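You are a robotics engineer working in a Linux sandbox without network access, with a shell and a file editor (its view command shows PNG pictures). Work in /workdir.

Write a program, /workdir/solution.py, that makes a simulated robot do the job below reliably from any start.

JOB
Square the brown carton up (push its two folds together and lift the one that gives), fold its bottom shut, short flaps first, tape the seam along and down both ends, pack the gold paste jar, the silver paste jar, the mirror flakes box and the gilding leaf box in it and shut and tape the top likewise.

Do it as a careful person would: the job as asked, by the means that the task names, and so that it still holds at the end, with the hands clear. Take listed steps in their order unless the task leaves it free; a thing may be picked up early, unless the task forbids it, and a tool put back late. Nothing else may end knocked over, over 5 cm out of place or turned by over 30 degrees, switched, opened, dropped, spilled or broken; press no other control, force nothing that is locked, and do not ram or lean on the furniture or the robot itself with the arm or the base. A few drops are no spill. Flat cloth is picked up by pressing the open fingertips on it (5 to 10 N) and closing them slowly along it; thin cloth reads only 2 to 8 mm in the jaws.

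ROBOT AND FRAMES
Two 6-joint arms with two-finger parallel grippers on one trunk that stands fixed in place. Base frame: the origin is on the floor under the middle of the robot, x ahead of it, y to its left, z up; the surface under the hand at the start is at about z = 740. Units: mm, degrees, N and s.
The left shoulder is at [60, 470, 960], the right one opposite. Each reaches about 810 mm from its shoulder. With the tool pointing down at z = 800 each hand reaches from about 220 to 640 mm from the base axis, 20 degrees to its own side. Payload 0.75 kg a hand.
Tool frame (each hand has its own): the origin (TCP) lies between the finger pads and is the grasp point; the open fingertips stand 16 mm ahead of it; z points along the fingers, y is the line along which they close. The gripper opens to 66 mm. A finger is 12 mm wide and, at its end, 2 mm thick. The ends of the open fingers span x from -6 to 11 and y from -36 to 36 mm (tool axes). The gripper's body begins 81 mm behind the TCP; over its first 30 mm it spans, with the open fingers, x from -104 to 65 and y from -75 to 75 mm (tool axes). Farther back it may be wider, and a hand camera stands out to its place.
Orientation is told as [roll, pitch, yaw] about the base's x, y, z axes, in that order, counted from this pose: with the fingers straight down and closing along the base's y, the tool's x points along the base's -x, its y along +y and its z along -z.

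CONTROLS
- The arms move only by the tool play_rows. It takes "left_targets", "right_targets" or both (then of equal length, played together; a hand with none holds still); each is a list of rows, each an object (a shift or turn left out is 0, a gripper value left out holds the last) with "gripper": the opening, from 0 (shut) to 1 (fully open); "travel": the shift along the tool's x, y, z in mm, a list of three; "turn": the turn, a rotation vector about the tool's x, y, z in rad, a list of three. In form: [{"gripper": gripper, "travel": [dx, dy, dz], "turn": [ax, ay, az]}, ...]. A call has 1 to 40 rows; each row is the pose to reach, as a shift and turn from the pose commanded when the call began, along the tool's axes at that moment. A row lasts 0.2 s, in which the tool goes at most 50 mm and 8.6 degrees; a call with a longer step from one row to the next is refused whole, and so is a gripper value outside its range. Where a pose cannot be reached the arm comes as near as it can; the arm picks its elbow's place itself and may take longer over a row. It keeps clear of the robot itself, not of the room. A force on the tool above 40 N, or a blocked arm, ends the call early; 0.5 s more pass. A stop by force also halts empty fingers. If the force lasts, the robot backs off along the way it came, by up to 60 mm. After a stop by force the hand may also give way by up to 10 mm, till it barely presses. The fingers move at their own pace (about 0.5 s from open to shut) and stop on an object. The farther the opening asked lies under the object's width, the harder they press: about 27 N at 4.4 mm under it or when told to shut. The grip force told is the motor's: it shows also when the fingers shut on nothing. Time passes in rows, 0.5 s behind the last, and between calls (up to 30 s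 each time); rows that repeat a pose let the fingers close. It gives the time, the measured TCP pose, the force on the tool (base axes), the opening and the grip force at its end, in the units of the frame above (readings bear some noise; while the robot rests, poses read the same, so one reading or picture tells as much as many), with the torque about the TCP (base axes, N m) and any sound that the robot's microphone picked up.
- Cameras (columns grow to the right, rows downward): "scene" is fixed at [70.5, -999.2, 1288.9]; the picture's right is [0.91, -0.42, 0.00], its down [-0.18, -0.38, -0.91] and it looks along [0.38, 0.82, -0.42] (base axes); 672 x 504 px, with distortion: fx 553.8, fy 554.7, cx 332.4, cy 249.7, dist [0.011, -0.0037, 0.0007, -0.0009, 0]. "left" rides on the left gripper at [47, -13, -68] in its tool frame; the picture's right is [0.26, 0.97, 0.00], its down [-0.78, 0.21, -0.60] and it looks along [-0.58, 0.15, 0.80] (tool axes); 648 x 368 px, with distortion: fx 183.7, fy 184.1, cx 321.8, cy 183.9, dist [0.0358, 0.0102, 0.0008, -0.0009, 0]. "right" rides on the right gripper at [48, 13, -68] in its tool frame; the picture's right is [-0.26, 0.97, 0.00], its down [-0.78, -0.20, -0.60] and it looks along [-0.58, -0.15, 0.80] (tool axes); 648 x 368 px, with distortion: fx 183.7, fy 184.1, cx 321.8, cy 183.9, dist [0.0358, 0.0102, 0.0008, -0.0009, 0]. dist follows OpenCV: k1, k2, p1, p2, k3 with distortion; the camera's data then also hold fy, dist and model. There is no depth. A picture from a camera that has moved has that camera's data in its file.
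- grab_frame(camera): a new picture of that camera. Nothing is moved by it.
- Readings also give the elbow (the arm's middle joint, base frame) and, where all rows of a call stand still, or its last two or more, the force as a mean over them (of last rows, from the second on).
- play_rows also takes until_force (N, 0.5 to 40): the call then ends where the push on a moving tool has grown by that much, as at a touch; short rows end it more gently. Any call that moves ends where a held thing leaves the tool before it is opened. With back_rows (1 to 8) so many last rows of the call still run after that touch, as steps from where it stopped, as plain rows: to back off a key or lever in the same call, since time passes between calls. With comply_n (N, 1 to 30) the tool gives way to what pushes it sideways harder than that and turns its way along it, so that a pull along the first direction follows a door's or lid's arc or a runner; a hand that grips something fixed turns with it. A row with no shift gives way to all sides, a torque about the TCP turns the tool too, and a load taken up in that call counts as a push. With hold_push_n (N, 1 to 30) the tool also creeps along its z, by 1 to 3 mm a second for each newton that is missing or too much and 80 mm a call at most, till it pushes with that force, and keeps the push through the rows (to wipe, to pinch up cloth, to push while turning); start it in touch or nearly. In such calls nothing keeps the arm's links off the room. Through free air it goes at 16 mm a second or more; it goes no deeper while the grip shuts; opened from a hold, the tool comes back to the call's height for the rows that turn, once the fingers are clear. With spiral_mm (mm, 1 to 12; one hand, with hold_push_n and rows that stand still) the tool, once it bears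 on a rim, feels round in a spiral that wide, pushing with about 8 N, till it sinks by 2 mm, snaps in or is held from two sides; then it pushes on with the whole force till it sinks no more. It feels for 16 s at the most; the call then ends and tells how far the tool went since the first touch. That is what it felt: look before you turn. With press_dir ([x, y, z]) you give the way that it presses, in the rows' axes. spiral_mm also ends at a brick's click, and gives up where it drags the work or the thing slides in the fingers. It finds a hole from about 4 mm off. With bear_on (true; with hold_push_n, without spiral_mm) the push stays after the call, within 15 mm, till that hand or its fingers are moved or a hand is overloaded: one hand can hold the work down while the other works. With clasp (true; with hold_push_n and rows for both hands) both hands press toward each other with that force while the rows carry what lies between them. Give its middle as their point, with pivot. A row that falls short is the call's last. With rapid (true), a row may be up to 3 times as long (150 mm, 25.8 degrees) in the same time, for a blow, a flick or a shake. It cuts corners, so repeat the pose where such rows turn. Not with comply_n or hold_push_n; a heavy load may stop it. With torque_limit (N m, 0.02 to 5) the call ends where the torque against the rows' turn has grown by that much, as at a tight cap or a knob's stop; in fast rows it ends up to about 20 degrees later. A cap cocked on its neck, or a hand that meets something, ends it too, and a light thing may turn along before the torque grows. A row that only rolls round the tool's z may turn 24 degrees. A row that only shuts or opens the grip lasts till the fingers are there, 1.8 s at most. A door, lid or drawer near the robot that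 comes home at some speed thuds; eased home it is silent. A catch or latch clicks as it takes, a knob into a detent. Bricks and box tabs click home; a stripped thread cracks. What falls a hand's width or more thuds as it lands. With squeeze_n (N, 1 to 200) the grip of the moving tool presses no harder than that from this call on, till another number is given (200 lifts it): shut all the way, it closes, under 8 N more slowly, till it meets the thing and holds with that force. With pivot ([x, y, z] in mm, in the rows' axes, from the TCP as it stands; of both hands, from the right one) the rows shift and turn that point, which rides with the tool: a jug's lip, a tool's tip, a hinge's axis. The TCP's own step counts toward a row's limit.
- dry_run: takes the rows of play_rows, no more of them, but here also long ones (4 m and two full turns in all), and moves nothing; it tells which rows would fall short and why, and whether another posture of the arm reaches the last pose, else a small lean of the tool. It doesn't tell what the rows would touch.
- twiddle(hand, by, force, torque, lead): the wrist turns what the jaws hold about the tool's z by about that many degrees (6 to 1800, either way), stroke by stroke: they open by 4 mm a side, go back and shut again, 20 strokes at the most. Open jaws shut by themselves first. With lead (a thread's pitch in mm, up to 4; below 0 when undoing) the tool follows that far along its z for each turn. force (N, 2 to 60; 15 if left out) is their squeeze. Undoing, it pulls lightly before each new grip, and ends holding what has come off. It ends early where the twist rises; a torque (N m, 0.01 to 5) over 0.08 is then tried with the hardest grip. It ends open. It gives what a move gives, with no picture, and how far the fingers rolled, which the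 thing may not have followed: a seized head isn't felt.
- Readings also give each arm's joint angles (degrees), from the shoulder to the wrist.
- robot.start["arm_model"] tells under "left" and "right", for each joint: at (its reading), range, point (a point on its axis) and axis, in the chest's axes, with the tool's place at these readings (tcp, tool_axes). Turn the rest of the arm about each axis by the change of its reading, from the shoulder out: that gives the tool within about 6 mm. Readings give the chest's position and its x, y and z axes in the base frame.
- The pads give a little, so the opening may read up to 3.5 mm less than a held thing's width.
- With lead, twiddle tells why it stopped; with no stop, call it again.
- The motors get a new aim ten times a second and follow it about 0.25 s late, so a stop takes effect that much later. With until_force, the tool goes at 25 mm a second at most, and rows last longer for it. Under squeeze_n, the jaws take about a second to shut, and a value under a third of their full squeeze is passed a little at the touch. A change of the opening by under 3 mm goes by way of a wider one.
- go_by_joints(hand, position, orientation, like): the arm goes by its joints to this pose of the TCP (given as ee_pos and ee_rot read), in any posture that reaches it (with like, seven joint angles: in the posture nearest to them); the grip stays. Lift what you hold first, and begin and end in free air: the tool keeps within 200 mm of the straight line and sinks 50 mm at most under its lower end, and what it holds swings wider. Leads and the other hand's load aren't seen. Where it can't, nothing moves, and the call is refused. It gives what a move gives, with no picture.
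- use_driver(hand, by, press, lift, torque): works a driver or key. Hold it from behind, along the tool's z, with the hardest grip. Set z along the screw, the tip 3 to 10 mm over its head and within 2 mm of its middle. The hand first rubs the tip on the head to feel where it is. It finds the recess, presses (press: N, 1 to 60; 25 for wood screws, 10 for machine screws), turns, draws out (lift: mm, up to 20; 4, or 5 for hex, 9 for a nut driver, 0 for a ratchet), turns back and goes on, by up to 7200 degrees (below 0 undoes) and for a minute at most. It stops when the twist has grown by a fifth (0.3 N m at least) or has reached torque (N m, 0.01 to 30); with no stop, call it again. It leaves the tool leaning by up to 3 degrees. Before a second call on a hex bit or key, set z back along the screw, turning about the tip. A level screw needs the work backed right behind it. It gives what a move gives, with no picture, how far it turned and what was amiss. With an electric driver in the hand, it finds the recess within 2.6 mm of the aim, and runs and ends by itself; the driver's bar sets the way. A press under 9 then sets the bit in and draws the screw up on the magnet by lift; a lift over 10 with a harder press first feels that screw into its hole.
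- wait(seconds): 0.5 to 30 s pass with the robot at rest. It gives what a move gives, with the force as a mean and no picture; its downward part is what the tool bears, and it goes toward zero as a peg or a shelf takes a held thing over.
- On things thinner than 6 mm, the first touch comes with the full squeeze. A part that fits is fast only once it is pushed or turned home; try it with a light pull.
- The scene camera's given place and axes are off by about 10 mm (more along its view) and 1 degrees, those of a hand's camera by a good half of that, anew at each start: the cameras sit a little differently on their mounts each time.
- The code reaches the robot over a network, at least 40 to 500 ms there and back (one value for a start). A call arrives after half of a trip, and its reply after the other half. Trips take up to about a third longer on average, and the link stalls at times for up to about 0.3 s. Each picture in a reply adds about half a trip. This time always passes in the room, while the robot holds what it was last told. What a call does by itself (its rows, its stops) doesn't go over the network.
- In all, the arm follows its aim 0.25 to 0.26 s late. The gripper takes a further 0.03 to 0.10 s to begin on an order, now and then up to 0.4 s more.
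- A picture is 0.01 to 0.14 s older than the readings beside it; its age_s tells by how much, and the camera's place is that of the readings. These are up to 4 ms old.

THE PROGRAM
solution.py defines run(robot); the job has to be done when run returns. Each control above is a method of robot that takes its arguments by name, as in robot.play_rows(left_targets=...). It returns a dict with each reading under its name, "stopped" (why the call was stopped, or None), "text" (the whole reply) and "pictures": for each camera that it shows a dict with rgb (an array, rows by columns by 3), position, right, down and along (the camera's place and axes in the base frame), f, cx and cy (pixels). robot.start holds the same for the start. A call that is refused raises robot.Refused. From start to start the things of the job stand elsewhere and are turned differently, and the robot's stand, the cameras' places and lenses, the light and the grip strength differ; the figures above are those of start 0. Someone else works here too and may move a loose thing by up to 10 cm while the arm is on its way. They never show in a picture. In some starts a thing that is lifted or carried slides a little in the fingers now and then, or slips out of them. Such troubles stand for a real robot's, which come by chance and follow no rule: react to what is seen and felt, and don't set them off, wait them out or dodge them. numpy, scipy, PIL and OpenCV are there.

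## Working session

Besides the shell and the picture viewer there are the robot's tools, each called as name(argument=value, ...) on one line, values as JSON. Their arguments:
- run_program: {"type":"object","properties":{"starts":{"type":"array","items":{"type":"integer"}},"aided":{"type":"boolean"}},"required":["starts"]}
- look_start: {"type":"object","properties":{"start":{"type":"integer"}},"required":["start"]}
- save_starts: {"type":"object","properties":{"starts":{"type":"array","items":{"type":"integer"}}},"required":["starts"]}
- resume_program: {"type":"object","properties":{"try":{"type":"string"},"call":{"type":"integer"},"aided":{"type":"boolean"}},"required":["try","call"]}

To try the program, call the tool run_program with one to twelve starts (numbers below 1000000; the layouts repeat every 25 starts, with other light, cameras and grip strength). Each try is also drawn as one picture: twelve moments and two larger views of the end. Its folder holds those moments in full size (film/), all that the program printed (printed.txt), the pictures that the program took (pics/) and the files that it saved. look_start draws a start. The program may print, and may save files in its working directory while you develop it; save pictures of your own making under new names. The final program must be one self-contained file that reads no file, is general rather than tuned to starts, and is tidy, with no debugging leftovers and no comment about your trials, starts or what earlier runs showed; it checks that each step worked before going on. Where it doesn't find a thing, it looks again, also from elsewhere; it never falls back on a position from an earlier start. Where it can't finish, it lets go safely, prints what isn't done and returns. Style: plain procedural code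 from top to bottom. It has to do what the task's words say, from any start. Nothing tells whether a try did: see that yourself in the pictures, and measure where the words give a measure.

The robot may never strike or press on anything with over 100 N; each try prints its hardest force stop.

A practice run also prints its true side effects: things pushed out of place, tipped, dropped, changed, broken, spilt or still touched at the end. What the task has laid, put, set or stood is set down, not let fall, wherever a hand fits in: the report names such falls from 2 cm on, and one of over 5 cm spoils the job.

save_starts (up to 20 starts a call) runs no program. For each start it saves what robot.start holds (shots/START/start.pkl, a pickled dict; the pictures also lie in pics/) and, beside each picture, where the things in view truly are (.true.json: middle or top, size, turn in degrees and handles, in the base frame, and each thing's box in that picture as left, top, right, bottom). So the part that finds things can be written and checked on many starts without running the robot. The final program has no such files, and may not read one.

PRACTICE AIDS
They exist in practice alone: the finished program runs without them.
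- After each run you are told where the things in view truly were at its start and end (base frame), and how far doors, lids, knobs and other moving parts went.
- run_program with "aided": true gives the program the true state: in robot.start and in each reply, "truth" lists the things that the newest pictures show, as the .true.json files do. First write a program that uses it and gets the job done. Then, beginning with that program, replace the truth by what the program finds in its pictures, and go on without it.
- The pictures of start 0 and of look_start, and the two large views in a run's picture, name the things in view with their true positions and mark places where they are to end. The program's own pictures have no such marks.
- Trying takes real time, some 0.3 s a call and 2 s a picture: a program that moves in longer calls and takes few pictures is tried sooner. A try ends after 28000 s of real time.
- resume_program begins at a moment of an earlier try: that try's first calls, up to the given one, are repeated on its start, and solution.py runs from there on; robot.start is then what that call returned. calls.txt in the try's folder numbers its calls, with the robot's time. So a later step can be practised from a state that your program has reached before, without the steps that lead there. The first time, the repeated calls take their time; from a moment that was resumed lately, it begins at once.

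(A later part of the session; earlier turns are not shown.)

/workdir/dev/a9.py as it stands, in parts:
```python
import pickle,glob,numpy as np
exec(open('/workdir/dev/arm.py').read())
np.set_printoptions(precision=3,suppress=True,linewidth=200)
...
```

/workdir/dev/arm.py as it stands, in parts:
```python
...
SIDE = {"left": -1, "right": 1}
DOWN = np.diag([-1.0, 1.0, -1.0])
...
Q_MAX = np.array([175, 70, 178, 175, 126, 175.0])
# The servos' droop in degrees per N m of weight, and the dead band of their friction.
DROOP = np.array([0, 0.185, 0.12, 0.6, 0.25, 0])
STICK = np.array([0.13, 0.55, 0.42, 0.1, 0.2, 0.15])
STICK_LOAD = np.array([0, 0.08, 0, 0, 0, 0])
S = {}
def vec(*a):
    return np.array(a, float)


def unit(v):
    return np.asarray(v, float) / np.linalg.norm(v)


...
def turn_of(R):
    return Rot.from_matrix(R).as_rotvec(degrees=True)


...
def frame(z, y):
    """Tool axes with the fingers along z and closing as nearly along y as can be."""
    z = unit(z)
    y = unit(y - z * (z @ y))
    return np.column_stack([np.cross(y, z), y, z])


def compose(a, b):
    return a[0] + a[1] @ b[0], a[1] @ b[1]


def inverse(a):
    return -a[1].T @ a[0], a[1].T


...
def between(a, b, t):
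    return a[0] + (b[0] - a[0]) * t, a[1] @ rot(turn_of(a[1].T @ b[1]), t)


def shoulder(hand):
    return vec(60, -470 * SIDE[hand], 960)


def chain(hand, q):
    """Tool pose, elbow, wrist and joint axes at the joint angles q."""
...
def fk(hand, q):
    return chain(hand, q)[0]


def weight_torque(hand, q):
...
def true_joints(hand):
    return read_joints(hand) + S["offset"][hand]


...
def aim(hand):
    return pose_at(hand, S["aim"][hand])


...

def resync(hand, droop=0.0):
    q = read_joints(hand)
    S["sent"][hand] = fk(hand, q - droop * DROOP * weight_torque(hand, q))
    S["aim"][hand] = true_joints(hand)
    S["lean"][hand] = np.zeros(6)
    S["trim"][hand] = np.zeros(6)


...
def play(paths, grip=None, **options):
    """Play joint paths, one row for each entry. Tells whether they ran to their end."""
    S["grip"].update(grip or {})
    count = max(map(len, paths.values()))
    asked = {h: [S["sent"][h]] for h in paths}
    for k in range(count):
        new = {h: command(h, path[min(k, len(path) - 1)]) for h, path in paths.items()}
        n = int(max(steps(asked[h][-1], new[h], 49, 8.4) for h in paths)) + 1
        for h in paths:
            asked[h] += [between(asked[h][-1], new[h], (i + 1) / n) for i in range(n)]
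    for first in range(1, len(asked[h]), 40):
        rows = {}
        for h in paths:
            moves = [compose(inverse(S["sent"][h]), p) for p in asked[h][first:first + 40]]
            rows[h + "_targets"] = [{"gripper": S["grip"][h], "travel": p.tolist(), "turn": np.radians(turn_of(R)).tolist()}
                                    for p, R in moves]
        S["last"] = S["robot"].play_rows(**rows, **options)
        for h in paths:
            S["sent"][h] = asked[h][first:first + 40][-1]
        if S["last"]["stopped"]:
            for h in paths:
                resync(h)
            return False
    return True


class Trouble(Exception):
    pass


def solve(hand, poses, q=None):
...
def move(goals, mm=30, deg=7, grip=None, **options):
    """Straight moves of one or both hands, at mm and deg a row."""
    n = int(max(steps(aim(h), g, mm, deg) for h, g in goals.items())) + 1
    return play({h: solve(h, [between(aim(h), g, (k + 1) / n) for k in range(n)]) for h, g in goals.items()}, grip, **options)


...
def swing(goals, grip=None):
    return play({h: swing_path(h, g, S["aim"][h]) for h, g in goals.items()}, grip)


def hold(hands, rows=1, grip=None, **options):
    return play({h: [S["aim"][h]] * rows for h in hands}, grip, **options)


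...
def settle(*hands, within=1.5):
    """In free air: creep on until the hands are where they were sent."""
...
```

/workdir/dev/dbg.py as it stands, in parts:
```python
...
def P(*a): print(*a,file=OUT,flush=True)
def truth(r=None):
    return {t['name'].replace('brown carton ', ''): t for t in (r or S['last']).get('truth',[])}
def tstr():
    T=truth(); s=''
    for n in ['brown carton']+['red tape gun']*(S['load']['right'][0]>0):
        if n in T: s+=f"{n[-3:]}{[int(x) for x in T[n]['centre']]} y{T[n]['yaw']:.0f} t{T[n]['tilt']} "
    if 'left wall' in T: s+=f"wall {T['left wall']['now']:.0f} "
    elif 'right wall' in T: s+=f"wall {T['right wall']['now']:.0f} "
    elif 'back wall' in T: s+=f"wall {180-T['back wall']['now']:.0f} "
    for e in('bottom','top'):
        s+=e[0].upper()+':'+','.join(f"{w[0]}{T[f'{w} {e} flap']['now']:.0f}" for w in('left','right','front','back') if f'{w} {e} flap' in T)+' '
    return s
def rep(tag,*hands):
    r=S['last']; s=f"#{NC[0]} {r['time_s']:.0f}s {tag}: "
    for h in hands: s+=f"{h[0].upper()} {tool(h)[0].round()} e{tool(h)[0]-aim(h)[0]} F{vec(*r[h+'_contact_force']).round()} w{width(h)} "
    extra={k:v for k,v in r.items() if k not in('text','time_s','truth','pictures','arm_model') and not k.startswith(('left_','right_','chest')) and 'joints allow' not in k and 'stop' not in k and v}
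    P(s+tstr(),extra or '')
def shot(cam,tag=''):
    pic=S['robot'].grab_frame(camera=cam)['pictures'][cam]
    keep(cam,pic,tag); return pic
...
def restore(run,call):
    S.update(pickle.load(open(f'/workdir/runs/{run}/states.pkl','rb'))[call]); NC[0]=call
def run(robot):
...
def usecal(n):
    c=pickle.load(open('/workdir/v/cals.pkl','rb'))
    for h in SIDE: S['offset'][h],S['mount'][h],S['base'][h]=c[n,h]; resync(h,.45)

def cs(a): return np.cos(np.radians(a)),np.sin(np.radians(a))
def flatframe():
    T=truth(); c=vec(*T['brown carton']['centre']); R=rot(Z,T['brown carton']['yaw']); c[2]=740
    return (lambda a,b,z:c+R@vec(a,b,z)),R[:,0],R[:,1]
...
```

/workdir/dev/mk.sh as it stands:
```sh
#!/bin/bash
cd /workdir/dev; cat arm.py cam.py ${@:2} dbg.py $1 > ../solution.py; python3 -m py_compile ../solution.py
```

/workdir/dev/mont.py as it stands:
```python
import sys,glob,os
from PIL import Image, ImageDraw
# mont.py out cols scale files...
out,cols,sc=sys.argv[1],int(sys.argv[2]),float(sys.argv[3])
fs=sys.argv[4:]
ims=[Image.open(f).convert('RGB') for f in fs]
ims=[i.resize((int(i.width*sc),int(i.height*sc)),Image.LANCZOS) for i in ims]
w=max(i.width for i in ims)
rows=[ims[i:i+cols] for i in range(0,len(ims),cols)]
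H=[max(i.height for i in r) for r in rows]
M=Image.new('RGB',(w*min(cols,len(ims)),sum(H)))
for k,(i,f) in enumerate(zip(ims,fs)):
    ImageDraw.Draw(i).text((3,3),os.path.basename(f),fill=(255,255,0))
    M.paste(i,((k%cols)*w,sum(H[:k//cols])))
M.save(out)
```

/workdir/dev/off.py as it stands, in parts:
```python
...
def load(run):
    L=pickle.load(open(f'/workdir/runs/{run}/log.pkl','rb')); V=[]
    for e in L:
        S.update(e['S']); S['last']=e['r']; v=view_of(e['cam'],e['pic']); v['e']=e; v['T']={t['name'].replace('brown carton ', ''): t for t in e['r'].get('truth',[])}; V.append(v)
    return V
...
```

```bash
cd /workdir; python3 - <<'E'
import pickle
R=pickle.load(open('runs/008_start7/reads.pkl','rb'))
for n in sorted(R):
    T={t['name'].replace('brown carton ',''):t for t in R[n].get('truth',[])}
    print(n,[(k[:9],t['now']) for k,t in T.items() if 'now' in t and ('wall' in k or t['now']!=0)],T.get('brown carton',{}).get('tilt'),T.get('brown carton',{}).get('foot_top_z'))
E
cut -c1-170 runs/007_start7/out.txt | tail -9;  cut -c1-170 runs/006_start7/out.txt | tail -12
```

```text
17 [('back wall', 178.0), ('left wall', 2.0)] 0 [740.0, 743.0]
18 [('back wall', 178.0), ('left wall', 2.0), ('front top', 0.1)] 0 [740.0, 744.0]
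19 [('back wall', 178.0), ('left wall', 2.0), ('front bot', 0.1), ('front top', 0.1)] 0 [740.0, 744.0]
20 [('back wall', 178.0), ('left wall', 2.0), ('front bot', 0.1), ('front top', 0.1)] 0 [740.0, 743.0]
21 [('left wall', 2.0), ('front bot', 0.1), ('front top', 0.1), ('back wall', 178.0)] 0 [740.0, 743.0]
22 [('left wall', 2.0), ('front bot', 0.1), ('front top', 0.1), ('back wall', 178.0)] 0 [740.0, 743.0]
23 [('left wall', 2.0), ('front bot', 0.1), ('front top', 0.1), ('back wall', 178.0)] 0 [740.0, 743.0]
25 [('left wall', 2.0), ('front bot', 0.1), ('front top', 0.1), ('back wall', 178.0)] 0 [740.0, 743.0]
26 [('left wall', 2.0), ('front bot', 0.1), ('front top', 0.1), ('back wall', 178.0)] 0 [740.0, 743.0]
28 [('left wall', 2.0), ('front bot', 0.1), ('back bott', -0.1), ('front top', 0.1), ('back wall', 178.0)] 0 [740.0, 744.0]
29 [('left wall', 2.0), ('front bot', 0.1), ('back bott', -0.2), ('back wall', 178.0), ('front top', 0.1)] 0 [740.0, 744.0]
30 [('left wall', 2.0), ('front bot', 0.1), ('back bott', -0.2), ('back wall', 178.0), ('front top', 0.1)] 0 [740.0, 744.0]
31 [('left wall', 2.1), ('back bott', -0.2), ('back wall', 177.9), ('front top', 0.1)] 0 [740.0, 744.0]
33 [('back bott', -0.2), ('left wall', 2.0), ('back wall', 178.0), ('front top', 0.1)] 0 [740.0, 744.0]
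35 [('left bott', 0.2), ('back bott', -1.5), ('left wall', 4.8), ('back wall', 175.2), ('front top', 0.1)] 0 [740.0, 744.0]
36 [('left bott', 0.3), ('back bott', -2.7), ('left wall', 5.4), ('back wall', 174.6), ('front top', 0.1)] 4 [740.0, 757.0]
37 [('left bott', 0.3), ('left wall', 2.0), ('back bott', -1.0), ('front top', 0.1), ('back wall', 178.0)] 0 [740.0, 743.0]
38 [('left bott', 0.3), ('left wall', 2.0), ('back bott', -1.0), ('front top', 0.1), ('back wall', 178.0)] 0 [740.0, 743.0]
#21 31s down: L [369.  91. 755.] e[-0.3  0.5 -0.8] F[ 2. -1.  2.] w0.0 R [ 324. -284.  758.] e[0.4 0.1 0.2] F[-6. -3.  2.] w65.9 ton[355, -29, 742] y-97 t0 wall 2 B:l0,f0
#22 32s table: L [369.  90. 752.] e[-0.3 -0.1  2.9] F[-9. 10. 10.] w0.0 ton[355, -29, 742] y-97 t0 wall 2 B:l0,f0,b0 T:l0,f0,b0  
#23 34s touch: L [371.  85. 752.] e[2.7 2.9 0.9] F[-5.  9.  8.] w0.0 R [ 325. -279.  757.] e[ 0.6 -2.1  0.4] F[-5. -8.  6.] w65.9 ton[355, -29, 742] y-97 t0 wall 2 B:l0,f
#26 35s push4: L [370.  80. 752.] e[2.1 1.5 1.1] F[-7.  9.  7.] w0.0 R [ 326. -275.  757.] e[ 1.1 -1.7  0.4] F[-5. -8.  5.] w65.9 ton[355, -29, 742] y-97 t0 wall 2 B:l0,r
#27 37s push8: L [374.  79. 752.] e[6.  4.  1.1] F[-3. 12.  8.] w0.0 R [ 325. -275.  758.] e[-0.9 -6.2 -2.9] F[-2. -9. -6.] w65.9 ton[354, -30, 742] y-97 t0 wall 2 B:l0,r
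#28 38s push12: L [375.  78. 752.] e[7.9 7.3 0.9] F[-5. 16. 10.] w0.0 R [ 324. -276.  760.] e[ -1.6 -10.6  -4.7] F[ -2. -14.  -5.] w65.9 ton[354, -30, 743] y-97 t1 wall 2
#29 39s push16: L [377.  77. 752.] e[10.3 10.4  1. ] F[-6. 22. 12.] w0.0 R [ 324. -276.  763.] e[ -2.4 -14.8  -6.2] F[ -2. -17.  -5.] w65.9 ton[355, -31, 744] y-97 t1 wal
#31 41s a15: L [377.  77. 752.] e[10.8 10.3  1. ] F[-6. 22. 14.] w0.0 R [ 325. -275.  781.] e[ -1.8 -17.4  -7. ] F[ -4. -21.  -4.] w65.9 ton[356, -31, 749] y-97 t4 wall 2
real 40
#14 STOPPED stopped in row 4 (right hand): the force on the tool passed its limit at 46 N (the readings are from after the stop); the commanded pose is now the measured o
#14 21s a80: R [ 361. -218.  882.] e[0. 0. 0.] F[ 5.  4. -0.] w65.9 ton[384, 7, 778] y-96 t21 gun[428, -451, 769] y19 t0 wall 2 B:l0,r-0,f-0,b0 T:l0,f0,b0  {'stopped': 's
#15 STOPPED stopped in row 4 (right hand): the force on the tool passed its limit at 40 N (the readings are from after the stop); the commanded pose is now the measured o
#15 22s a70: R [ 362. -204.  894.] e[0. 0. 0.] F[-3. -2.  1.] w65.9 ton[388, 17, 781] y-97 t23 gun[428, -451, 769] y19 t0 wall 2 B:l0,r-0,f-0,b0 T:l0,f0,b0  {'stopped': '
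#16 24s a60: R [ 335. -202.  870.] e[ 1.1 -0.8 -1.2] F[ 6.  7. -1.] w65.9 ton[387, 6, 742] y-97 t0 gun[428, -451, 769] y19 t0 wall 2 B:l0,r0,f0,b0 T:l0,f-0,b0  {'stops so
#17 26s a110: R [348. -86. 880.] e[ 0.1 -2.4 -1.2] F[-6. -8. -0.] w65.9 ton[387, 6, 742] y-97 t0 gun[428, -451, 769] y19 t0 wall 2 B:l0,r0,f0,b0 T:l0,f-0,b0  {'stops so f
#19 28s a100: R [ 346. -107.  886.] e[ 0.3  0.  -1.6] F[ 7.  9. -1.] w65.9 ton[387, 6, 742] y-97 t0 gun[428, -451, 769] y19 t0 wall 2 B:l0,f0,b0 T:l0,f-0,b0  {'stops so f
#20 30s a90: R [ 344. -131.  888.] e[ 1.  -0.1 -1.8] F[ 6.  7. -1.] w65.9 ton[387, 6, 742] y-97 t0 gun[428, -451, 769] y19 t0 wall 2 B:l0,f0,b0 T:l0,f-0,b0  {'stops so fa
#21 31s a80: R [ 340. -156.  886.] e[ 0.7 -0.  -1.6] F[ 6.  8. -1.] w65.9 ton[387, 6, 742] y-97 t0 gun[428, -451, 769] y19 t0 wall 2 B:l0,f0,b0 T:l0,f-0,b0  {'stops so fa
#22 33s a70: R [ 337. -179.  880.] e[ 0.4 -0.1 -1.6] F[ 5.  7. -1.] w65.9 ton[387, 6, 742] y-97 t0 gun[428, -451, 769] y19 t0 wall 2 B:l0,f0,b0 T:l0,f-0,b0  {'stops so fa
#23 39s later: ton[387, 6, 742] y-97 t0 gun[428, -451, 769] y19 t0 wall 2 B:l0,f0,b0 T:l0,f-0,b0  {'stops so far': '4, the hardest at 46 N'}
real 33
```

```bash
cd /workdir; python3 - <<'E'
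import pickle
R=pickle.load(open('runs/010_start7/reads.pkl','rb'))
print(R[6]['stopped'])
s=open('dev/arm.py').read()
a=s.index('def resync'); b=s.index('class Trouble')
s=s[:a]+'''def resync(hand):
    """After a stop: take the place where the arm stands as its aim, and tell it so."""
    for key in "lean", "trim":
        S[key][hand] = np.zeros(6)
    S["aim"][hand], S["push"][hand] = true_joints(hand), np.zeros(3)
    p, R = S["sent"][hand] = command(hand, S["aim"][hand], S["push"][hand])
    S["last"] = S["robot"].go_by_joints(hand=hand, position=p.tolist(), like=S["last"][hand + "_joint angles"],
                                        orientation=Rot.from_matrix(R @ DOWN).as_euler("xyz", degrees=True).tolist())


def begin(robot):
    S.update(robot=robot, last=robot.start, sent={}, aim={}, lean={}, trim={}, push={}, grip={h: 1.0 for h in SIDE},
             offset={h: np.zeros(6) for h in SIDE}, mount={h: np.zeros(6) for h in ("left", "right", "scene")},
             load={h: (0.0, np.zeros(3)) for h in SIDE}, base={h: (np.zeros(3), np.eye(3)) for h in SIDE})


def push_torque(hand, q, force):
    (p, _), elbow, wrist, axes = chain(hand, q)
    return np.cross(axes, p - np.array([shoulder(hand)] * 2 + [elbow] + [wrist] * 3)) @ force / 1000


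def command(hand, q, force):
    """The pose to ask for so that the soft, sticky joints come to rest at q and push with this force."""
    S["lean"][hand] = np.clip(S["lean"][hand] + (q - S["aim"][hand]) / 0.12, -1, 1)
    S["aim"][hand], S["push"][hand] = q, force
    torque = push_torque(hand, q, force) - weight_torque(hand, q)
    ahead = S["lean"][hand] * (STICK + STICK_LOAD * np.abs(torque))
    return fk(hand, q - S["offset"][hand] + GIVE * torque + ahead + S["trim"][hand])


def steps(a, b, mm, deg):
    return max(np.linalg.norm(b[0] - a[0]) / mm, np.linalg.norm(turn_of(a[1].T @ b[1])) / deg)


def play(paths, grip=None, push=None, **options):
    """Play joint paths, one row for each entry, while the pushes change evenly. Tells whether they ran to their end."""
    S["grip"].update(grip or {})
    count = max(map(len, paths.values()))
    asked = {h: [S["sent"][h]] for h in paths}
    forces = {h: np.linspace(S["push"][h], (push or {}).get(h, S["push"][h]), count + 1) for h in paths}
    for k in range(count):
        new = {h: command(h, path[min(k, len(path) - 1)], forces[h][k + 1]) for h, path in paths.items()}
        n = int(max(steps(asked[h][-1], new[h], 49, 8.4) for h in paths)) + 1
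        for h in paths:
            asked[h] += [between(asked[h][-1], new[h], (i + 1) / n) for i in range(n)]
    for first in range(1, len(asked[h]), 40):
        rows = {}
        for h in paths:
            moves = [compose(inverse(S["sent"][h]), p) for p in asked[h][first:first + 40]]
            rows[h + "_targets"] = [{"gripper": S["grip"][h], "travel": p.tolist(), "turn": np.radians(turn_of(R)).tolist()}
                                    for p, R in moves]
        S["last"] = S["robot"].play_rows(**rows, **options)
        for h in paths:
            S["sent"][h] = asked[h][first:first + 40][-1]
        if S["last"]["stopped"]:
            for h in paths:
                resync(h)
            return False
    return True


'''+s[b:]
s=s.replace('''# The servos' droop in degrees per N m of weight, and the dead band of their friction.
DROOP = np.array([0, 0.185, 0.12, 0.6, 0.25, 0])''','''# How far the servos give, in degrees per N m, and the dead band of their friction.
GIVE = np.array([0.3, 0.185, 0.12, 0.6, 0.3, 0.6])''')
open('dev/arm.py','w').write(s)
s=open('dev/dbg.py').read()
s=s.replace("resync(h,.45)","resync(h)").replace("NC[0]=call","NC[0]=call; S['push']=S['push'] or {h:np.zeros(3) for h in SIDE}")
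s=s.replace("wall {T['left wall']['now']:.0f}","wall {T['left wall']['now']:.1f}")
open('dev/dbg.py','w').write(s)
E
cat > dev/e8.py <<'E'
def experiment():
    restore('008_start7',20)
    for h in SIDE: resync(h)
    W,u,v=flatframe(); B=('left','right')
    c,s=cs(55); RL=frame(u*c-Z*s,-Z); RR=frame(-u*c-Z*s,Z)
    w=8.3/c-4
    tipL=lambda a,z:(W(a,0,z)-RL@vec(2.5,-2,16),RL); tipR=lambda a,z:(W(a,0,z)-RR@vec(2.5,w/2+2,16),RR)
    swing({'left':tipL(-112,70),'right':tipR(254,70)},{'left':0,'right':w/66})
    P(S['aim'])
    move({'left':tipL(-108,8),'right':tipR(248,14)},mm=12); settle(*B); rep('down',*B)
    move({'left':tipL(-107,2),'right':tipR(247,8)},mm=2,push={h:-3*Z for h in B}); rep('table',*B); shot('left'); shot('right')
    move({'left':tipL(-100,2),'right':tipR(240,8)},mm=2,push={'left':-3*Z+5*u,'right':-2*Z-5*u}); rep('touch',*B)
    for f,z in ((12,8),(16,10),(20,14),(24,18),(28,22),(32,24)):
        move({'left':tipL(-100,2),'right':tipR(240,z)},mm=1,push={'left':-3*Z+f*u,'right':-f*u}); rep(f'push{f}',*B)
        if truth()['left wall']['now']>4: break
    shot('left'); shot('right'); shot('scene')
E
dev/mk.sh e8.py; grep -n . runs/008_start7/out.txt | head -4 | cut -c1-200
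```

```text
stopped in row 2 (right hand): the force on the tool passed its limit at 48 N (the readings are from after the stop); the commanded pose is now the measured one
1:#18 30s press: R [349. -86. 769.] e[1.5 3.  9.3] F[ 0.  0. 14.] w65.9 ton[355, -29, 742] y-97 t0 wall 2 B:l0,f0,b0 T:l0,f0,b0  
2:#19 33s dragged: R [451. -67. 769.] e[1.2 2.9 9.2] F[-12. -11.   4.] w65.9 ton[431, -11, 742] y-66 t0 wall 2 B:l0,f0,b0 T:l0,f0,b0  
3:#23 42s down: L [392.  76. 765.] e[ 1.6 -1.6  3.1] F[-4.  3.  4.] w65.9 R [ 336. -122.  784.] e[0.4 1.  0.8] F[-4. -4.  5.] w65.9 ton[430, -12, 742] y-66 t0 wall 2 B:l0,f0,b0 T:l0,f0,b0  
4:[67.2, 35.7, 0.0, 128.0, -131.0, 50.5, 74.1]
```

resume_program(try="008_start7", call=20, aided=true)

```text
start 7: the program ran to its end; ended at 51 s after 16 calls; force stops 0; side effects: kit carton is still touched; kit carton right is still touched; kit carton back is still touched; picture: runs/012_start7/film.png
truly, at the start (base frame, mm): brown carton middle [355.0, -29.0, 742.0], turned -97.0 degrees; gold paste jar middle [338.0, 167.0, 758.0], turned 19.0 degrees; brown carton inside top [315.0, -24.0, 813.0], turned -97.0 degrees; silver paste jar middle [446.0, 137.0, 758.0], turned -123.0 degrees; mirror flakes box middle [610.0, 169.0, 757.0], turned 85.0 degrees; gilding leaf box middle [431.0, 245.0, 754.0], turned -179.0 degrees; brown carton left wall middle [358.0, 1.0, 748.0], turned to 2.0 degrees (shut 90.0, open 0.0); brown carton left bottom flap middle [281.0, 10.0, 748.0], turned to 0.0 degrees (shut 90.0, open 0.0); brown carton front bottom flap middle [274.0, -19.0, 742.0], turned to 0.0 degrees (shut 90.0, open 0.0); brown carton left top flap middle [435.0, -8.0, 748.0], turned to 0.0 degrees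 (shut 90.0, open 0.0); brown carton front top flap middle [435.0, -38.0, 742.0], turned to 0.0 degrees (shut 90.0, open 0.0); brown carton back wall middle [338.0, -167.0, 751.0], turned to 178.0 degrees (shut 90.0, open 0.0); brown carton back bottom flap middle [257.0, -158.0, 751.0], turned to 0.0 degrees (shut 90.0, open 0.0); brown carton back top flap middle [419.0, -177.0, 751.0], turned to 0.0 degrees (shut 90.0, open 0.0)
truly, at the end (base frame, mm): brown carton middle [430.0, -12.0, 742.0], turned -66.0 degrees; gold paste jar middle [519.0, 256.0, 758.0], turned 19.0 degrees; brown carton inside top [394.0, -28.0, 814.0], turned -66.0 degrees; silver paste jar middle [589.0, 261.0, 758.0], turned -123.0 degrees; mirror flakes box middle [610.0, 169.0, 757.0], turned 85.0 degrees; gilding leaf box middle [431.0, 245.0, 754.0], turned -179.0 degrees; brown carton left wall middle [418.0, 16.0, 752.0], turned to 5.1 degrees (shut 90.0, open 0.0); brown carton right wall middle [499.0, -167.0, 748.0], turned to 5.1 degrees (shut 90.0, open 0.0); brown carton left top flap middle [489.0, 48.0, 752.0], turned to 0.0 degrees (shut 90.0, open 0.0); brown carton right top flap middle [570.0, -135.0, 748.0], turned to -0.0 degrees (shut 90.0, open 0.0); brown carton left bottom flap middle [347.0, -15.0, 752.0], turned to 0.0 degrees (shut 90.0, open 0.0); brown carton back wall middle [487.0, -139.0, 758.0], turned to 174.9 degrees (shut 90.0, open 0.0); brown carton right bottom flap middle [428.0, -198.0, 748.0], turned to -0.0 degrees (shut 90.0, open 0.0); brown carton front top flap middle [505.0, 21.0, 742.0], turned to 0.1 degrees (shut 90.0, open 0.0); brown carton back top flap middle [561.0, -106.0, 758.0], turned to 0.0 degrees (shut 90.0, open 0.0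); brown carton front bottom flap middle [356.0, -45.0, 742.0], turned to 0.1 degrees (shut 90.0, open 0.0)
truly, parts that move: brown carton left wall turns from 90 (shut) to 0 (open) degrees: 2 at the start, 2 to 5.1 on the way, 5.1 at the end; brown carton left bottom flap turns from 90 (shut) to 0 (open) degrees: 0 at the start, 0 to 0 on the way, 0 at the end; brown carton front bottom flap turns from 90 (shut) to 0 (open) degrees: 0 at the start, 0 to 0.1 on the way, 0.1 at the end; brown carton left top flap turns from 90 (shut) to 0 (open) degrees: 0 at the start, 0 to 0 on the way, 0 at the end; brown carton front top flap turns from 90 (shut) to 0 (open) degrees: 0 at the start, 0 to 0.1 on the way, 0.1 at the end; brown carton back wall turns from 90 (shut) to 0 (open) degrees: 178 at the start, 174.9 to 178 on the way, 174.9 at the end; brown carton back bottom flap turns from 90 (shut) to 0 (open) degrees: 0 at the start, 0 to 0 on the way, 0 at the end; brown carton back top flap turns from 90 (shut) to 0 (open) degrees: 0 at the start, 0 to 0 on the way, 0 at the end
```

```bash
cd /workdir; cut -c1-200 runs/012_start7/out.txt; python3 dev/mont.py v/a.png 2 1 runs/012_start7/s0*.png
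```

```text
{'left': array([ 44.1,  25.4, 111.9,  51.5,  16.1,  20.9]), 'right': array([ 12.1,  50.9,  63.5,  35.1,  76.9, -23.9])}
#25 43s down: L [384.  97. 759.] e[-0.4 -0.6 -0.7] F[-4.  4.  4.] w0.0 R [ 540. -251.  763.] e[ 0.7  0.3 -0.3] F[-12.  -4.   2.] w10.1 ton[430, -12, 742] y-66 t0 wall 2.0 B:l0,f0,b0 T:l0,f0,b0  
#26 44s table: L [384.  97. 753.] e[-0.7  0.4 -1. ] F[-2.  3.  4.] w0.0 R [ 539. -251.  758.] e[ 0.1 -0.5  1.4] F[-9. -4.  5.] w10.1 ton[430, -12, 742] y-66 t0 wall 2.0 B:l0,f0,b0 T:l0,f0,b0  
#29 46s touch: L [386.  90. 753.] e[-0.8  0.1 -0.9] F[-7.  8.  7.] w0.0 R [ 536. -243.  758.] e[0.  0.6 1.4] F[13. -1. -3.] w9.7 ton[430, -10, 742] y-66 t0 wall 2.0 B:l0,r-0,f0,b0 T:l0,f0,b0  
#30 47s push12: L [387.  90. 753.] e[-0.4 -0.3 -0.8] F[-9. 14.  8.] w0.0 R [ 536. -243.  758.] e[-0.1  1.2  1.4] F[13. -7. -4.] w8.6 ton[430, -10, 742] y-66 t0 wall 2.0 B:l0,r-0,f0,b0 T:l0,f0,b0  
#31 48s push16: L [387.  89. 753.] e[ 0.2 -1.2 -1.2] F[-8. 16.  8.] w0.0 R [ 536. -243.  759.] e[ 0.1  0.7 -0.1] F[ 16. -11.  -5.] w7.2 ton[431, -11, 742] y-66 t0 wall 2.0 B:l0,r-0,f0,b0 T:l0,f0,b0  
#32 49s push20: L [388.  89. 753.] e[ 0.5 -1.3 -1.2] F[-8. 16.  6.] w0.0 R [ 535. -244.  763.] e[-1.2  0.3 -0.4] F[ 14. -14.  -3.] w6.8 ton[430, -12, 742] y-66 t0 wall 3.4 B:l0,r-0,f0,b0 T:l0,f0,b0  
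#33 51s push24: L [388.  89. 753.] e[ 0.5 -1.3 -1.3] F[-10.  20.  10.] w0.0 R [ 534. -243.  766.] e[-1.7  0.9 -0.7] F[ 12. -17.  -4.] w6.5 ton[430, -12, 742] y-66 t0 wall 5.0 B:l0,r-0,f0,b0 T:l0,f0,b0
real 21
```

```bash
cd /workdir; cat > dev/e9.py <<'E'
def experiment():
    restore('012_start7',33)
    W,u,v=flatframe(); B=('left','right')
    c,s=cs(55); RL=frame(u*c-Z*s,-Z); RR=frame(-u*c-Z*s,Z)
    w=7
    tipL=lambda a,z:(W(a,0,z)-RL@vec(2.5,-2,16),RL); tipR=lambda a,z:(W(a,0,z)-RR@vec(2.5,w/2+2,16),RR)
    arc=lambda a:tipR(100+140*cs(a)[0],3.4+140*cs(a)[1])
    def go(a0,a1,push): 
        play({'right':solve('right',[arc(a) for a in np.linspace(a0,a1,int(abs(a1-a0)/3)+2)[1:]]),'left':[S['aim']['left']]},push=push); rep(f'a{a1}',*B)
    a0=5
    for a,f in((15,20),(30,18),(50,15),(70,13)):
        d=unit(W(-100,0,3)-W(100+140*cs(a)[0],0,3+140*cs(a)[1]))
        go(a0,a,{'right':f*d,'left':-3*Z-f*(d@u)*u}); a0=a
    shot('scene')
    go(70,80,{'right':-4*u-10*Z,'left':0*Z})
    move({'left':tipL(-170,90)})
    for a in (90,105,120):
        go(a-10,a,{'right':-10*Z-u*(3+10*cs(a)[0]/cs(a)[1])})
    shot('scene'); shot('right')
    go(120,100,{'right':-2*Z})
    go(100,88,{'right':0*Z})
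    move({'right':tipR(150,190)},mm=10); rep('off','right'); hold(B,30); rep('later'); shot('scene'); shot('right'); shot('left')
E
dev/mk.sh e9.py
```

```text
(no output)
```

resume_program(try="012_start7", call=33, aided=true)

```text
start 7: the program ran to its end; ended at 78 s after 19 calls; force stops 0; side effects: none; picture: runs/013_start7/film.png
truly, at the start (base frame, mm): brown carton middle [355.0, -29.0, 742.0], turned -97.0 degrees; gold paste jar middle [338.0, 167.0, 758.0], turned 19.0 degrees; brown carton inside top [315.0, -24.0, 813.0], turned -97.0 degrees; silver paste jar middle [446.0, 137.0, 758.0], turned -123.0 degrees; mirror flakes box middle [610.0, 169.0, 757.0], turned 85.0 degrees; gilding leaf box middle [431.0, 245.0, 754.0], turned -179.0 degrees; brown carton left wall middle [358.0, 1.0, 748.0], turned to 2.0 degrees (shut 90.0, open 0.0); brown carton left bottom flap middle [281.0, 10.0, 748.0], turned to 0.0 degrees (shut 90.0, open 0.0); brown carton front bottom flap middle [274.0, -19.0, 742.0], turned to 0.0 degrees (shut 90.0, open 0.0); brown carton left top flap middle [435.0, -8.0, 748.0], turned to 0.0 degrees (shut 90.0, open 0.0); brown carton front top flap middle [435.0, -38.0, 742.0], turned to 0.0 degrees (shut 90.0, open 0.0); brown carton back wall middle [338.0, -167.0, 751.0], turned to 178.0 degrees (shut 90.0, open 0.0); brown carton back bottom flap middle [257.0, -158.0, 751.0], turned to 0.0 degrees (shut 90.0, open 0.0); brown carton back top flap middle [419.0, -177.0, 751.0], turned to 0.0 degrees (shut 90.0, open 0.0)
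truly, at the end (base frame, mm): brown carton middle [434.0, -21.0, 742.0], turned -66.0 degrees; gold paste jar middle [519.0, 256.0, 758.0], turned 19.0 degrees; brown carton inside top [398.0, -37.0, 813.0], turned -66.0 degrees; silver paste jar middle [589.0, 261.0, 758.0], turned -123.0 degrees; mirror flakes box middle [610.0, 169.0, 757.0], turned 85.0 degrees; gilding leaf box middle [431.0, 245.0, 754.0], turned -179.0 degrees; brown carton back wall middle [459.0, -76.0, 872.0], turned to 115.7 degrees (shut 90.0, open 0.0); brown carton left wall middle [405.0, 44.0, 808.0], turned to 64.3 degrees (shut 90.0, open 0.0); brown carton right wall middle [488.0, -142.0, 806.0], turned to 64.3 degrees (shut 90.0, open 0.0); brown carton back top flap middle [533.0, -43.0, 872.0], turned to 0.0 degrees (shut 90.0, open 0.0); brown carton back bottom flap middle [385.0, -110.0, 872.0], turned to 0.0 degrees (shut 90.0, open 0.0); brown carton left top flap middle [476.0, 76.0, 808.0], turned to 0.0 degrees (shut 90.0, open 0.0); brown carton left bottom flap middle [335.0, 13.0, 808.0], turned to 0.0 degrees (shut 90.0, open 0.0); brown carton right bottom flap middle [418.0, -173.0, 806.0], turned to -0.0 degrees (shut 90.0, open 0.0); brown carton front top flap middle [509.0, 12.0, 742.0], turned to 0.1 degrees (shut 90.0, open 0.0); brown carton front bottom flap middle [360.0, -54.0, 742.0], turned to 0.2 degrees (shut 90.0, open 0.0)
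truly, parts that move: brown carton left wall turns from 90 (shut) to 0 (open) degrees: 2 at the start, 2 to 122.4 on the way, 64.3 at the end; brown carton left bottom flap turns from 90 (shut) to 0 (open) degrees: 0 at the start, 0 to 0 on the way, 0 at the end; brown carton front bottom flap turns from 90 (shut) to 0 (open) degrees: 0 at the start, 0 to 0.2 on the way, 0.2 at the end; brown carton left top flap turns from 90 (shut) to 0 (open) degrees: 0 at the start, 0 to 0 on the way, 0 at the end; brown carton front top flap turns from 90 (shut) to 0 (open) degrees: 0 at the start, 0 to 0.1 on the way, 0.1 at the end; brown carton back wall turns from 90 (shut) to 0 (open) degrees: 178 at the start, 57.6 to 178 on the way, 115.7 at the end; brown carton back bottom flap turns from 90 (shut) to 0 (open) degrees: 0 at the start, 0 to 0 on the way, 0 at the end; brown carton back top flap turns from 90 (shut) to 0 (open) degrees: 0 at the start, 0 to 0 on the way, 0 at the end
```

```bash
cd /workdir; cut -c1-200 runs/013_start7/out.txt; python3 dev/mont.py v/a.png 3 0.8 runs/013_start7/s0*scene*.png runs/013_start7/s0*t_.png
```

```text
#34 52s a15: L [388.  89. 753.] e[ 0.9 -1.7 -1.1] F[-7. 16.  7.] w0.0 R [ 535. -240.  789.] e[ 1.2 -1.3 -0.1] F[ 16. -13.  -2.] w7.2 ton[431, -12, 742] y-66 t0 wall 14.8 B:l0,f0,b0 T:l0,f0,b0  
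#35 54s a30: L [389.  88. 753.] e[ 1.4 -2.  -1. ] F[-5. 13.  4.] w0.0 R [ 529. -224.  829.] e[1.4 1.4 5.8] F[ 14. -10.   4.] w8.3 ton[432, -12, 742] y-66 t0 wall 32.8 B:l0,f0,b0 T:l0,f0,b0  
#36 56s a50: L [389.  88. 753.] e[ 1.5 -2.1 -1. ] F[-5.  9.  6.] w0.0 R [ 514. -190.  869.] e[-1.2  7.1  8.6] F[14. -4.  6.] w9.7 ton[432, -13, 742] y-66 t0 wall 56.2 B:l0,f0,b0 T:l0,f0,b0  
#37 58s a70: L [389.  88. 753.] e[ 1.7 -2.5 -1. ] F[-2.  5.  4.] w0.0 R [ 493. -147.  890.] e[-5.4 11.9  5.6] F[ 2. -3.  3.] w10.4 ton[432, -14, 743] y-66 t1 wall 78.8 B:l0,f0,b0 T:l0,f0,b0  
#39 59s a80: L [389.  87. 753.] e[ 1.8 -2.9 -1.2] F[0. 0. 1.] w0.0 R [ 487. -135.  893.] e[-1.1  2.4  1.5] F[-0. -3.  6.] w10.8 ton[432, -15, 743] y-66 t1 wall 84.6 B:l0,r-0,f0 T:l0,r-0,f0,b0  
#41 62s a90: L [360. 154. 842.] e[ 1.4 -0.3  0.4] F[ 4. -4. -4.] w0.0 R [ 478. -114.  894.] e[-0.2  0.9  0.8] F[-7. -5.  4.] w10.4 ton[432, -15, 742] y-66 t0 wall 92.9 B:l0,r-0,b0 T:l0,r-0,f0,b0  
#42 64s a105: L [360. 154. 843.] e[ 1.2 -0.2  0.6] F[ 4. -4. -5.] w0.0 R [464. -81. 887.] e[-0.1  0.4 -1.1] F[-9. -6.  6.] w11.2 ton[432, -15, 742] y-66 t0 wall 107.9 B:l0,r-0,b0 T:l0,r-0,f0,b0  
#43 65s a120: L [360. 154. 843.] e[ 0.8 -0.1  0.7] F[ 3. -3. -5.] w0.0 R [451. -52. 873.] e[ 0.9 -1.1 -1.5] F[-10.  -6.   5.] w11.2 ton[432, -15, 742] y-66 t0 wall 122.3 B:l0,r-0,b0 T:l0,r-0,f0,b0  
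#46 68s a100: L [359. 154. 843.] e[0.6 0.1 0.8] F[ 2. -4. -4.] w0.0 R [469. -93. 889.] e[ 0.7 -0.7 -2.1] F[10.  7.  0.] w10.4 ton[436, -24, 742] y-66 t0 wall 106.4 B:l0,r-0,b0 T:l0,r-0,f0,b0  
#47 69s a88: L [359. 154. 843.] e[0.5 0.2 1. ] F[ 3. -3. -2.] w0.0 R [ 481. -119.  894.] e[ 0.3 -0.2  0.8] F[12.  6. -1.] w10.1 ton[436, -24, 742] y-66 t0 wall 94.5 B:l0,r-0,b0 T:l0,r-0,f0,b0  
#48 71s off: R [ 499. -160.  940.] e[ 0.2  0.6 -0.4] F[-2.  0. -4.] w10.1 ton[434, -21, 742] y-66 t0 wall 64.3 B:l0,r-0,b0 T:l0,r-0,f0,b0  
#49 78s later: ton[434, -21, 742] y-66 t0 wall 64.3 B:l0,r-0,b0 T:l0,r-0,f0,b0  
real 63
```

View /workdir/v/a.png

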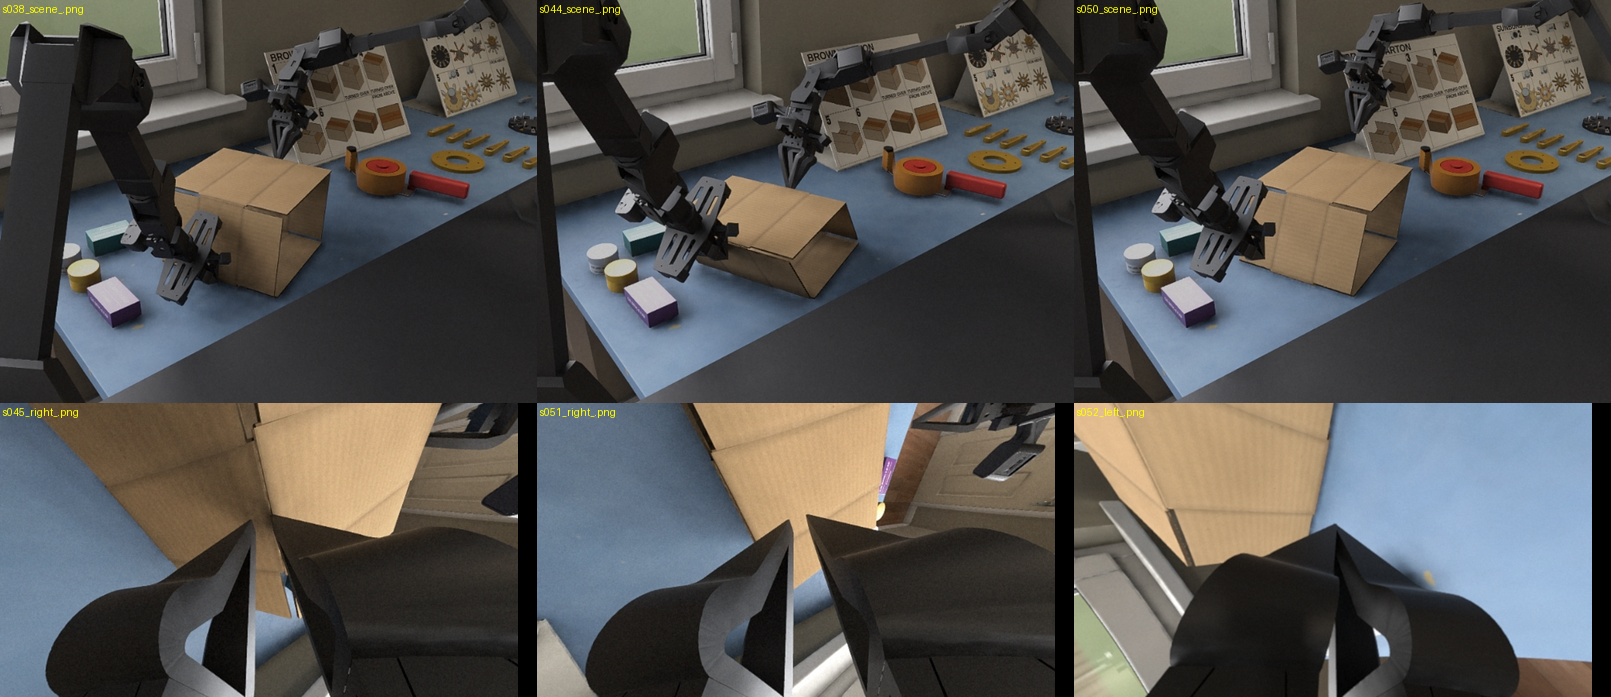

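```bash
cd /workdir; cat > dev/e10.py <<'E'
def experiment():
    restore('013_start7',49)
    B=('left','right')
    p,R=aim('left'); move({'left':(p+vec(-30,100,100),R)})
    for top in (138,150,160,170):
        W,u,v=flatframe(); a0=truth()['right wall']['now']
        c,s=cs(70); RR=frame(-u*c-Z*s,Z)
        tipR=lambda a,z:(W(a,0,z)-RR@vec(2.5,0,16),RR)
        arc=lambda a,dz=0:tipR(85+140*cs(a)[0],6.8+dz+140*cs(a)[1])
        def go(a0,a1,f): 
            play({'right':solve('right',[arc(a) for a in np.linspace(a0,a1,int(abs(a1-a0)/4)+2)[1:]])},push={'right':f}); rep(f'a{a1}','right')
        move({'right':arc(a0,25)},grip={'right':0}); move({'right':arc(a0)},mm=5); hold(['right'],2,push={'right':-7*(Z*cs(a0)[1]+u*cs(a0)[0])})
        go(a0,110,-7*Z); go(110,top,-5*Z+u); hold(['right'],5); rep('held','right'); go(top,110,-6*Z+2*u); go(110,90,-4*Z)
        move({'right':arc(90,30)},mm=6,push={'right':0*Z}); rep('REST','right')
    shot('scene')
E
dev/mk.sh e10.py
```

```text
(no output)
```

resume_program(try="013_start7", call=49, aided=true)

```text
start 7: the program ran to its end; ended at 104 s after 14 calls; force stops 0; side effects: none; picture: runs/014_start7/film.png
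truly, at the start (base frame, mm): brown carton middle [355.0, -29.0, 742.0], turned -97.0 degrees; gold paste jar middle [338.0, 167.0, 758.0], turned 19.0 degrees; brown carton inside top [315.0, -24.0, 813.0], turned -97.0 degrees; silver paste jar middle [446.0, 137.0, 758.0], turned -123.0 degrees; mirror flakes box middle [610.0, 169.0, 757.0], turned 85.0 degrees; gilding leaf box middle [431.0, 245.0, 754.0], turned -179.0 degrees; brown carton left wall middle [358.0, 1.0, 748.0], turned to 2.0 degrees (shut 90.0, open 0.0); brown carton left bottom flap middle [281.0, 10.0, 748.0], turned to 0.0 degrees (shut 90.0, open 0.0); brown carton front bottom flap middle [274.0, -19.0, 742.0], turned to 0.0 degrees (shut 90.0, open 0.0); brown carton left top flap middle [435.0, -8.0, 748.0], turned to 0.0 degrees (shut 90.0, open 0.0); brown carton front top flap middle [435.0, -38.0, 742.0], turned to 0.0 degrees (shut 90.0, open 0.0); brown carton back wall middle [338.0, -167.0, 751.0], turned to 178.0 degrees (shut 90.0, open 0.0); brown carton back bottom flap middle [257.0, -158.0, 751.0], turned to 0.0 degrees (shut 90.0, open 0.0); brown carton back top flap middle [419.0, -177.0, 751.0], turned to 0.0 degrees (shut 90.0, open 0.0)
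truly, at the end (base frame, mm): brown carton middle [392.0, 75.0, 742.0], turned -68.0 degrees; gold paste jar middle [519.0, 256.0, 758.0], turned 19.0 degrees; brown carton inside top [356.0, 60.0, 813.0], turned -68.0 degrees; silver paste jar middle [589.0, 261.0, 758.0], turned -123.0 degrees; mirror flakes box middle [610.0, 169.0, 757.0], turned 85.0 degrees; gilding leaf box middle [431.0, 245.0, 754.0], turned -179.0 degrees; brown carton back wall middle [432.0, -23.0, 837.0], turned to 139.2 degrees (shut 90.0, open 0.0); brown carton back top flap middle [508.0, 7.0, 837.0], turned to 0.0 degrees (shut 90.0, open 0.0); brown carton back bottom flap middle [357.0, -54.0, 837.0], turned to 0.0 degrees (shut 90.0, open 0.0); brown carton left wall middle [374.0, 120.0, 791.0], turned to 40.8 degrees (shut 90.0, open 0.0); brown carton right wall middle [450.0, -68.0, 788.0], turned to 40.8 degrees (shut 90.0, open 0.0); brown carton left top flap middle [446.0, 149.0, 791.0], turned to 0.0 degrees (shut 90.0, open 0.0); brown carton left bottom flap middle [303.0, 91.0, 791.0], turned to 0.0 degrees (shut 90.0, open 0.0); brown carton right bottom flap middle [379.0, -97.0, 788.0], turned to -0.0 degrees (shut 90.0, open 0.0); brown carton front top flap middle [468.0, 106.0, 742.0], turned to 0.1 degrees (shut 90.0, open 0.0); brown carton front bottom flap middle [317.0, 44.0, 742.0], turned to 0.2 degrees (shut 90.0, open 0.0)
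truly, parts that move: brown carton left wall turns from 90 (shut) to 0 (open) degrees: 2 at the start, 2 to 122.4 on the way, 40.8 at the end; brown carton left bottom flap turns from 90 (shut) to 0 (open) degrees: 0 at the start, 0 to 0 on the way, 0 at the end; brown carton front bottom flap turns from 90 (shut) to 0 (open) degrees: 0 at the start, 0 to 0.2 on the way, 0.2 at the end; brown carton left top flap turns from 90 (shut) to 0 (open) degrees: 0 at the start, 0 to 0 on the way, 0 at the end; brown carton front top flap turns from 90 (shut) to 0 (open) degrees: 0 at the start, 0 to 0.1 on the way, 0.1 at the end; brown carton back wall turns from 90 (shut) to 0 (open) degrees: 178 at the start, 57.6 to 178 on the way, 139.2 at the end; brown carton back bottom flap turns from 90 (shut) to 0 (open) degrees: 0 at the start, 0 to 0 on the way, 0 at the end; brown carton back top flap turns from 90 (shut) to 0 (open) degrees: 0 at the start, 0 to 0 on the way, 0 at the end
EXC
```

```bash
cd /workdir; cut -c1-125 runs/014_start7/out.txt
```

```text
#54 87s a110: R [452. -61. 887.] e[-1.3 -2.3 -6.1] F[-10.  -8.   0.] w0.0 ton[426, -6, 742] y-66 t0 wall 57.8 B:l0,r-0,b0 T:l
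#55 89s a138: R [433. -11. 852.] e[ 2.1 -3.2 -3.7] F[-10. -10.   1.] w0.0 ton[397, 64, 742] y-66 t0 wall 39.0 B:r-0,f0,b0 T:l
#56 90s held: R [433. -10. 852.] e[ 2.1 -2.3 -4. ] F[-8. -8.  1.] w0.0 ton[397, 64, 742] y-66 t0 wall 38.9 B:r-0,f0,b0 T:l0,r
#57 93s a110: R [456. -63. 882.] e[  1.9  -4.1 -11. ] F[11. 10. -1.] w0.0 ton[397, 64, 742] y-66 t0 wall 40.8 B:r-0,f0,b0 T:l
#58 94s a90: R [ 473. -103.  895.] e[-0.3 -0.5 -7.1] F[12.  8. -1.] w0.0 ton[397, 64, 742] y-66 t0 wall 40.8 B:l0,r-0,b0 T:l0
#59 96s REST: R [ 474. -103.  931.] e[ 0.8 -0.2 -0.4] F[-1. -1. -5.] w0.0 ton[397, 64, 742] y-66 t0 wall 40.8 B:l0,r-0,b0 T:l
#63 104s a110: R [415.  25. 886.] e[-1.3 -1.5 -7.6] F[-11. -13.  -1.] w0.0 ton[392, 75, 742] y-68 t0 wall 40.8 B:l0,r-0,b0 T:
Traceback (most recent call last):
  File "solution.py", line 366, in run
    try: experiment()
         ~~~~~~~~~~^^
  File "solution.py", line 398, in experiment
    go(a0,110,-7*Z); go(110,top,-5*Z+u); hold(['right'],5); rep('held','right'); go(top,110,-6*Z+2*u); go(110,90,-4*Z)
                     ~~^^^^^^^^^^^^^^^^
  File "solution.py", line 396, in go
    play({'right':solve('right',[arc(a) for a in np.linspace(a0,a1,int(abs(a1-a0)/4)+2)[1:]])},push={'right':f}); rep(f'a{a1}
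                  ~~~~~^^^^^^^^^^^^^^^^^^^^^^^^^^^^^^^^^^^^^^^^^^^^^^^^^^^^^^^^^^^^^^^^^^^^^^
  File "solution.py", line 224, in solve
    raise Trouble(f"the {hand} hand can't reach {np.round(pose[0])} {q}")
<run_path>.Trouble: the right hand can't reach [404.  55. 877.] None

real 24
```

```bash
cd /workdir; cat > dev/e10.py <<'E'
def experiment():
    restore('013_start7',43)
    B=('left','right')
    p,R=aim('left'); move({'left':(p+vec(-30,100,100),R)})
    for top in (140,155,170):
        W,u,v=flatframe(); a0=truth()['left wall']['now']
        c,s=cs(55); RR=frame(-u*c-Z*s,Z); RL=frame(u*c-Z*s,-Z)
        tipR=lambda a,z:(W(a,0,z)-RR@vec(2.5,7,16),RR); tipL=lambda a,z:(W(a,0,z)-RL@vec(2.5,-2,16),RL)
        arc=lambda a,r=0:tipR(102+(141+r)*cs(a)[0],3.4+(141+r)*cs(a)[1])
        def go(a0,a1,f): 
            play({'right':solve('right',[arc(a) for a in np.linspace(a0,a1,int(abs(a1-a0)/4)+2)[1:]])},push={'right':f}); rep(f'a{a1}','right')
        if a0<110:
            move({'left':tipL(-140,80)}); move({'left':tipL(-104,3)})
            move({'right':arc(a0-6,15)}); move({'right':arc(a0)},mm=5,push={'right':-4*Z-5*u}); go(a0,90,-4*u-10*Z)
            move({'left':tipL(-170,90)}); move({'left':(p+vec(-30,100,100),R)}); go(90,120,-8*Z+u); a0=120
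        go(a0,top,-5*Z+u); hold(['right'],5); rep('held','right'); go(top,110,-5*Z); go(110,88,-2*Z)
        move({'right':arc(75,40)},mm=6,push={'right':0*Z}); rep('REST','right')
    shot('scene')
E
dev/mk.sh e10.py
```

```text
(no output)
```

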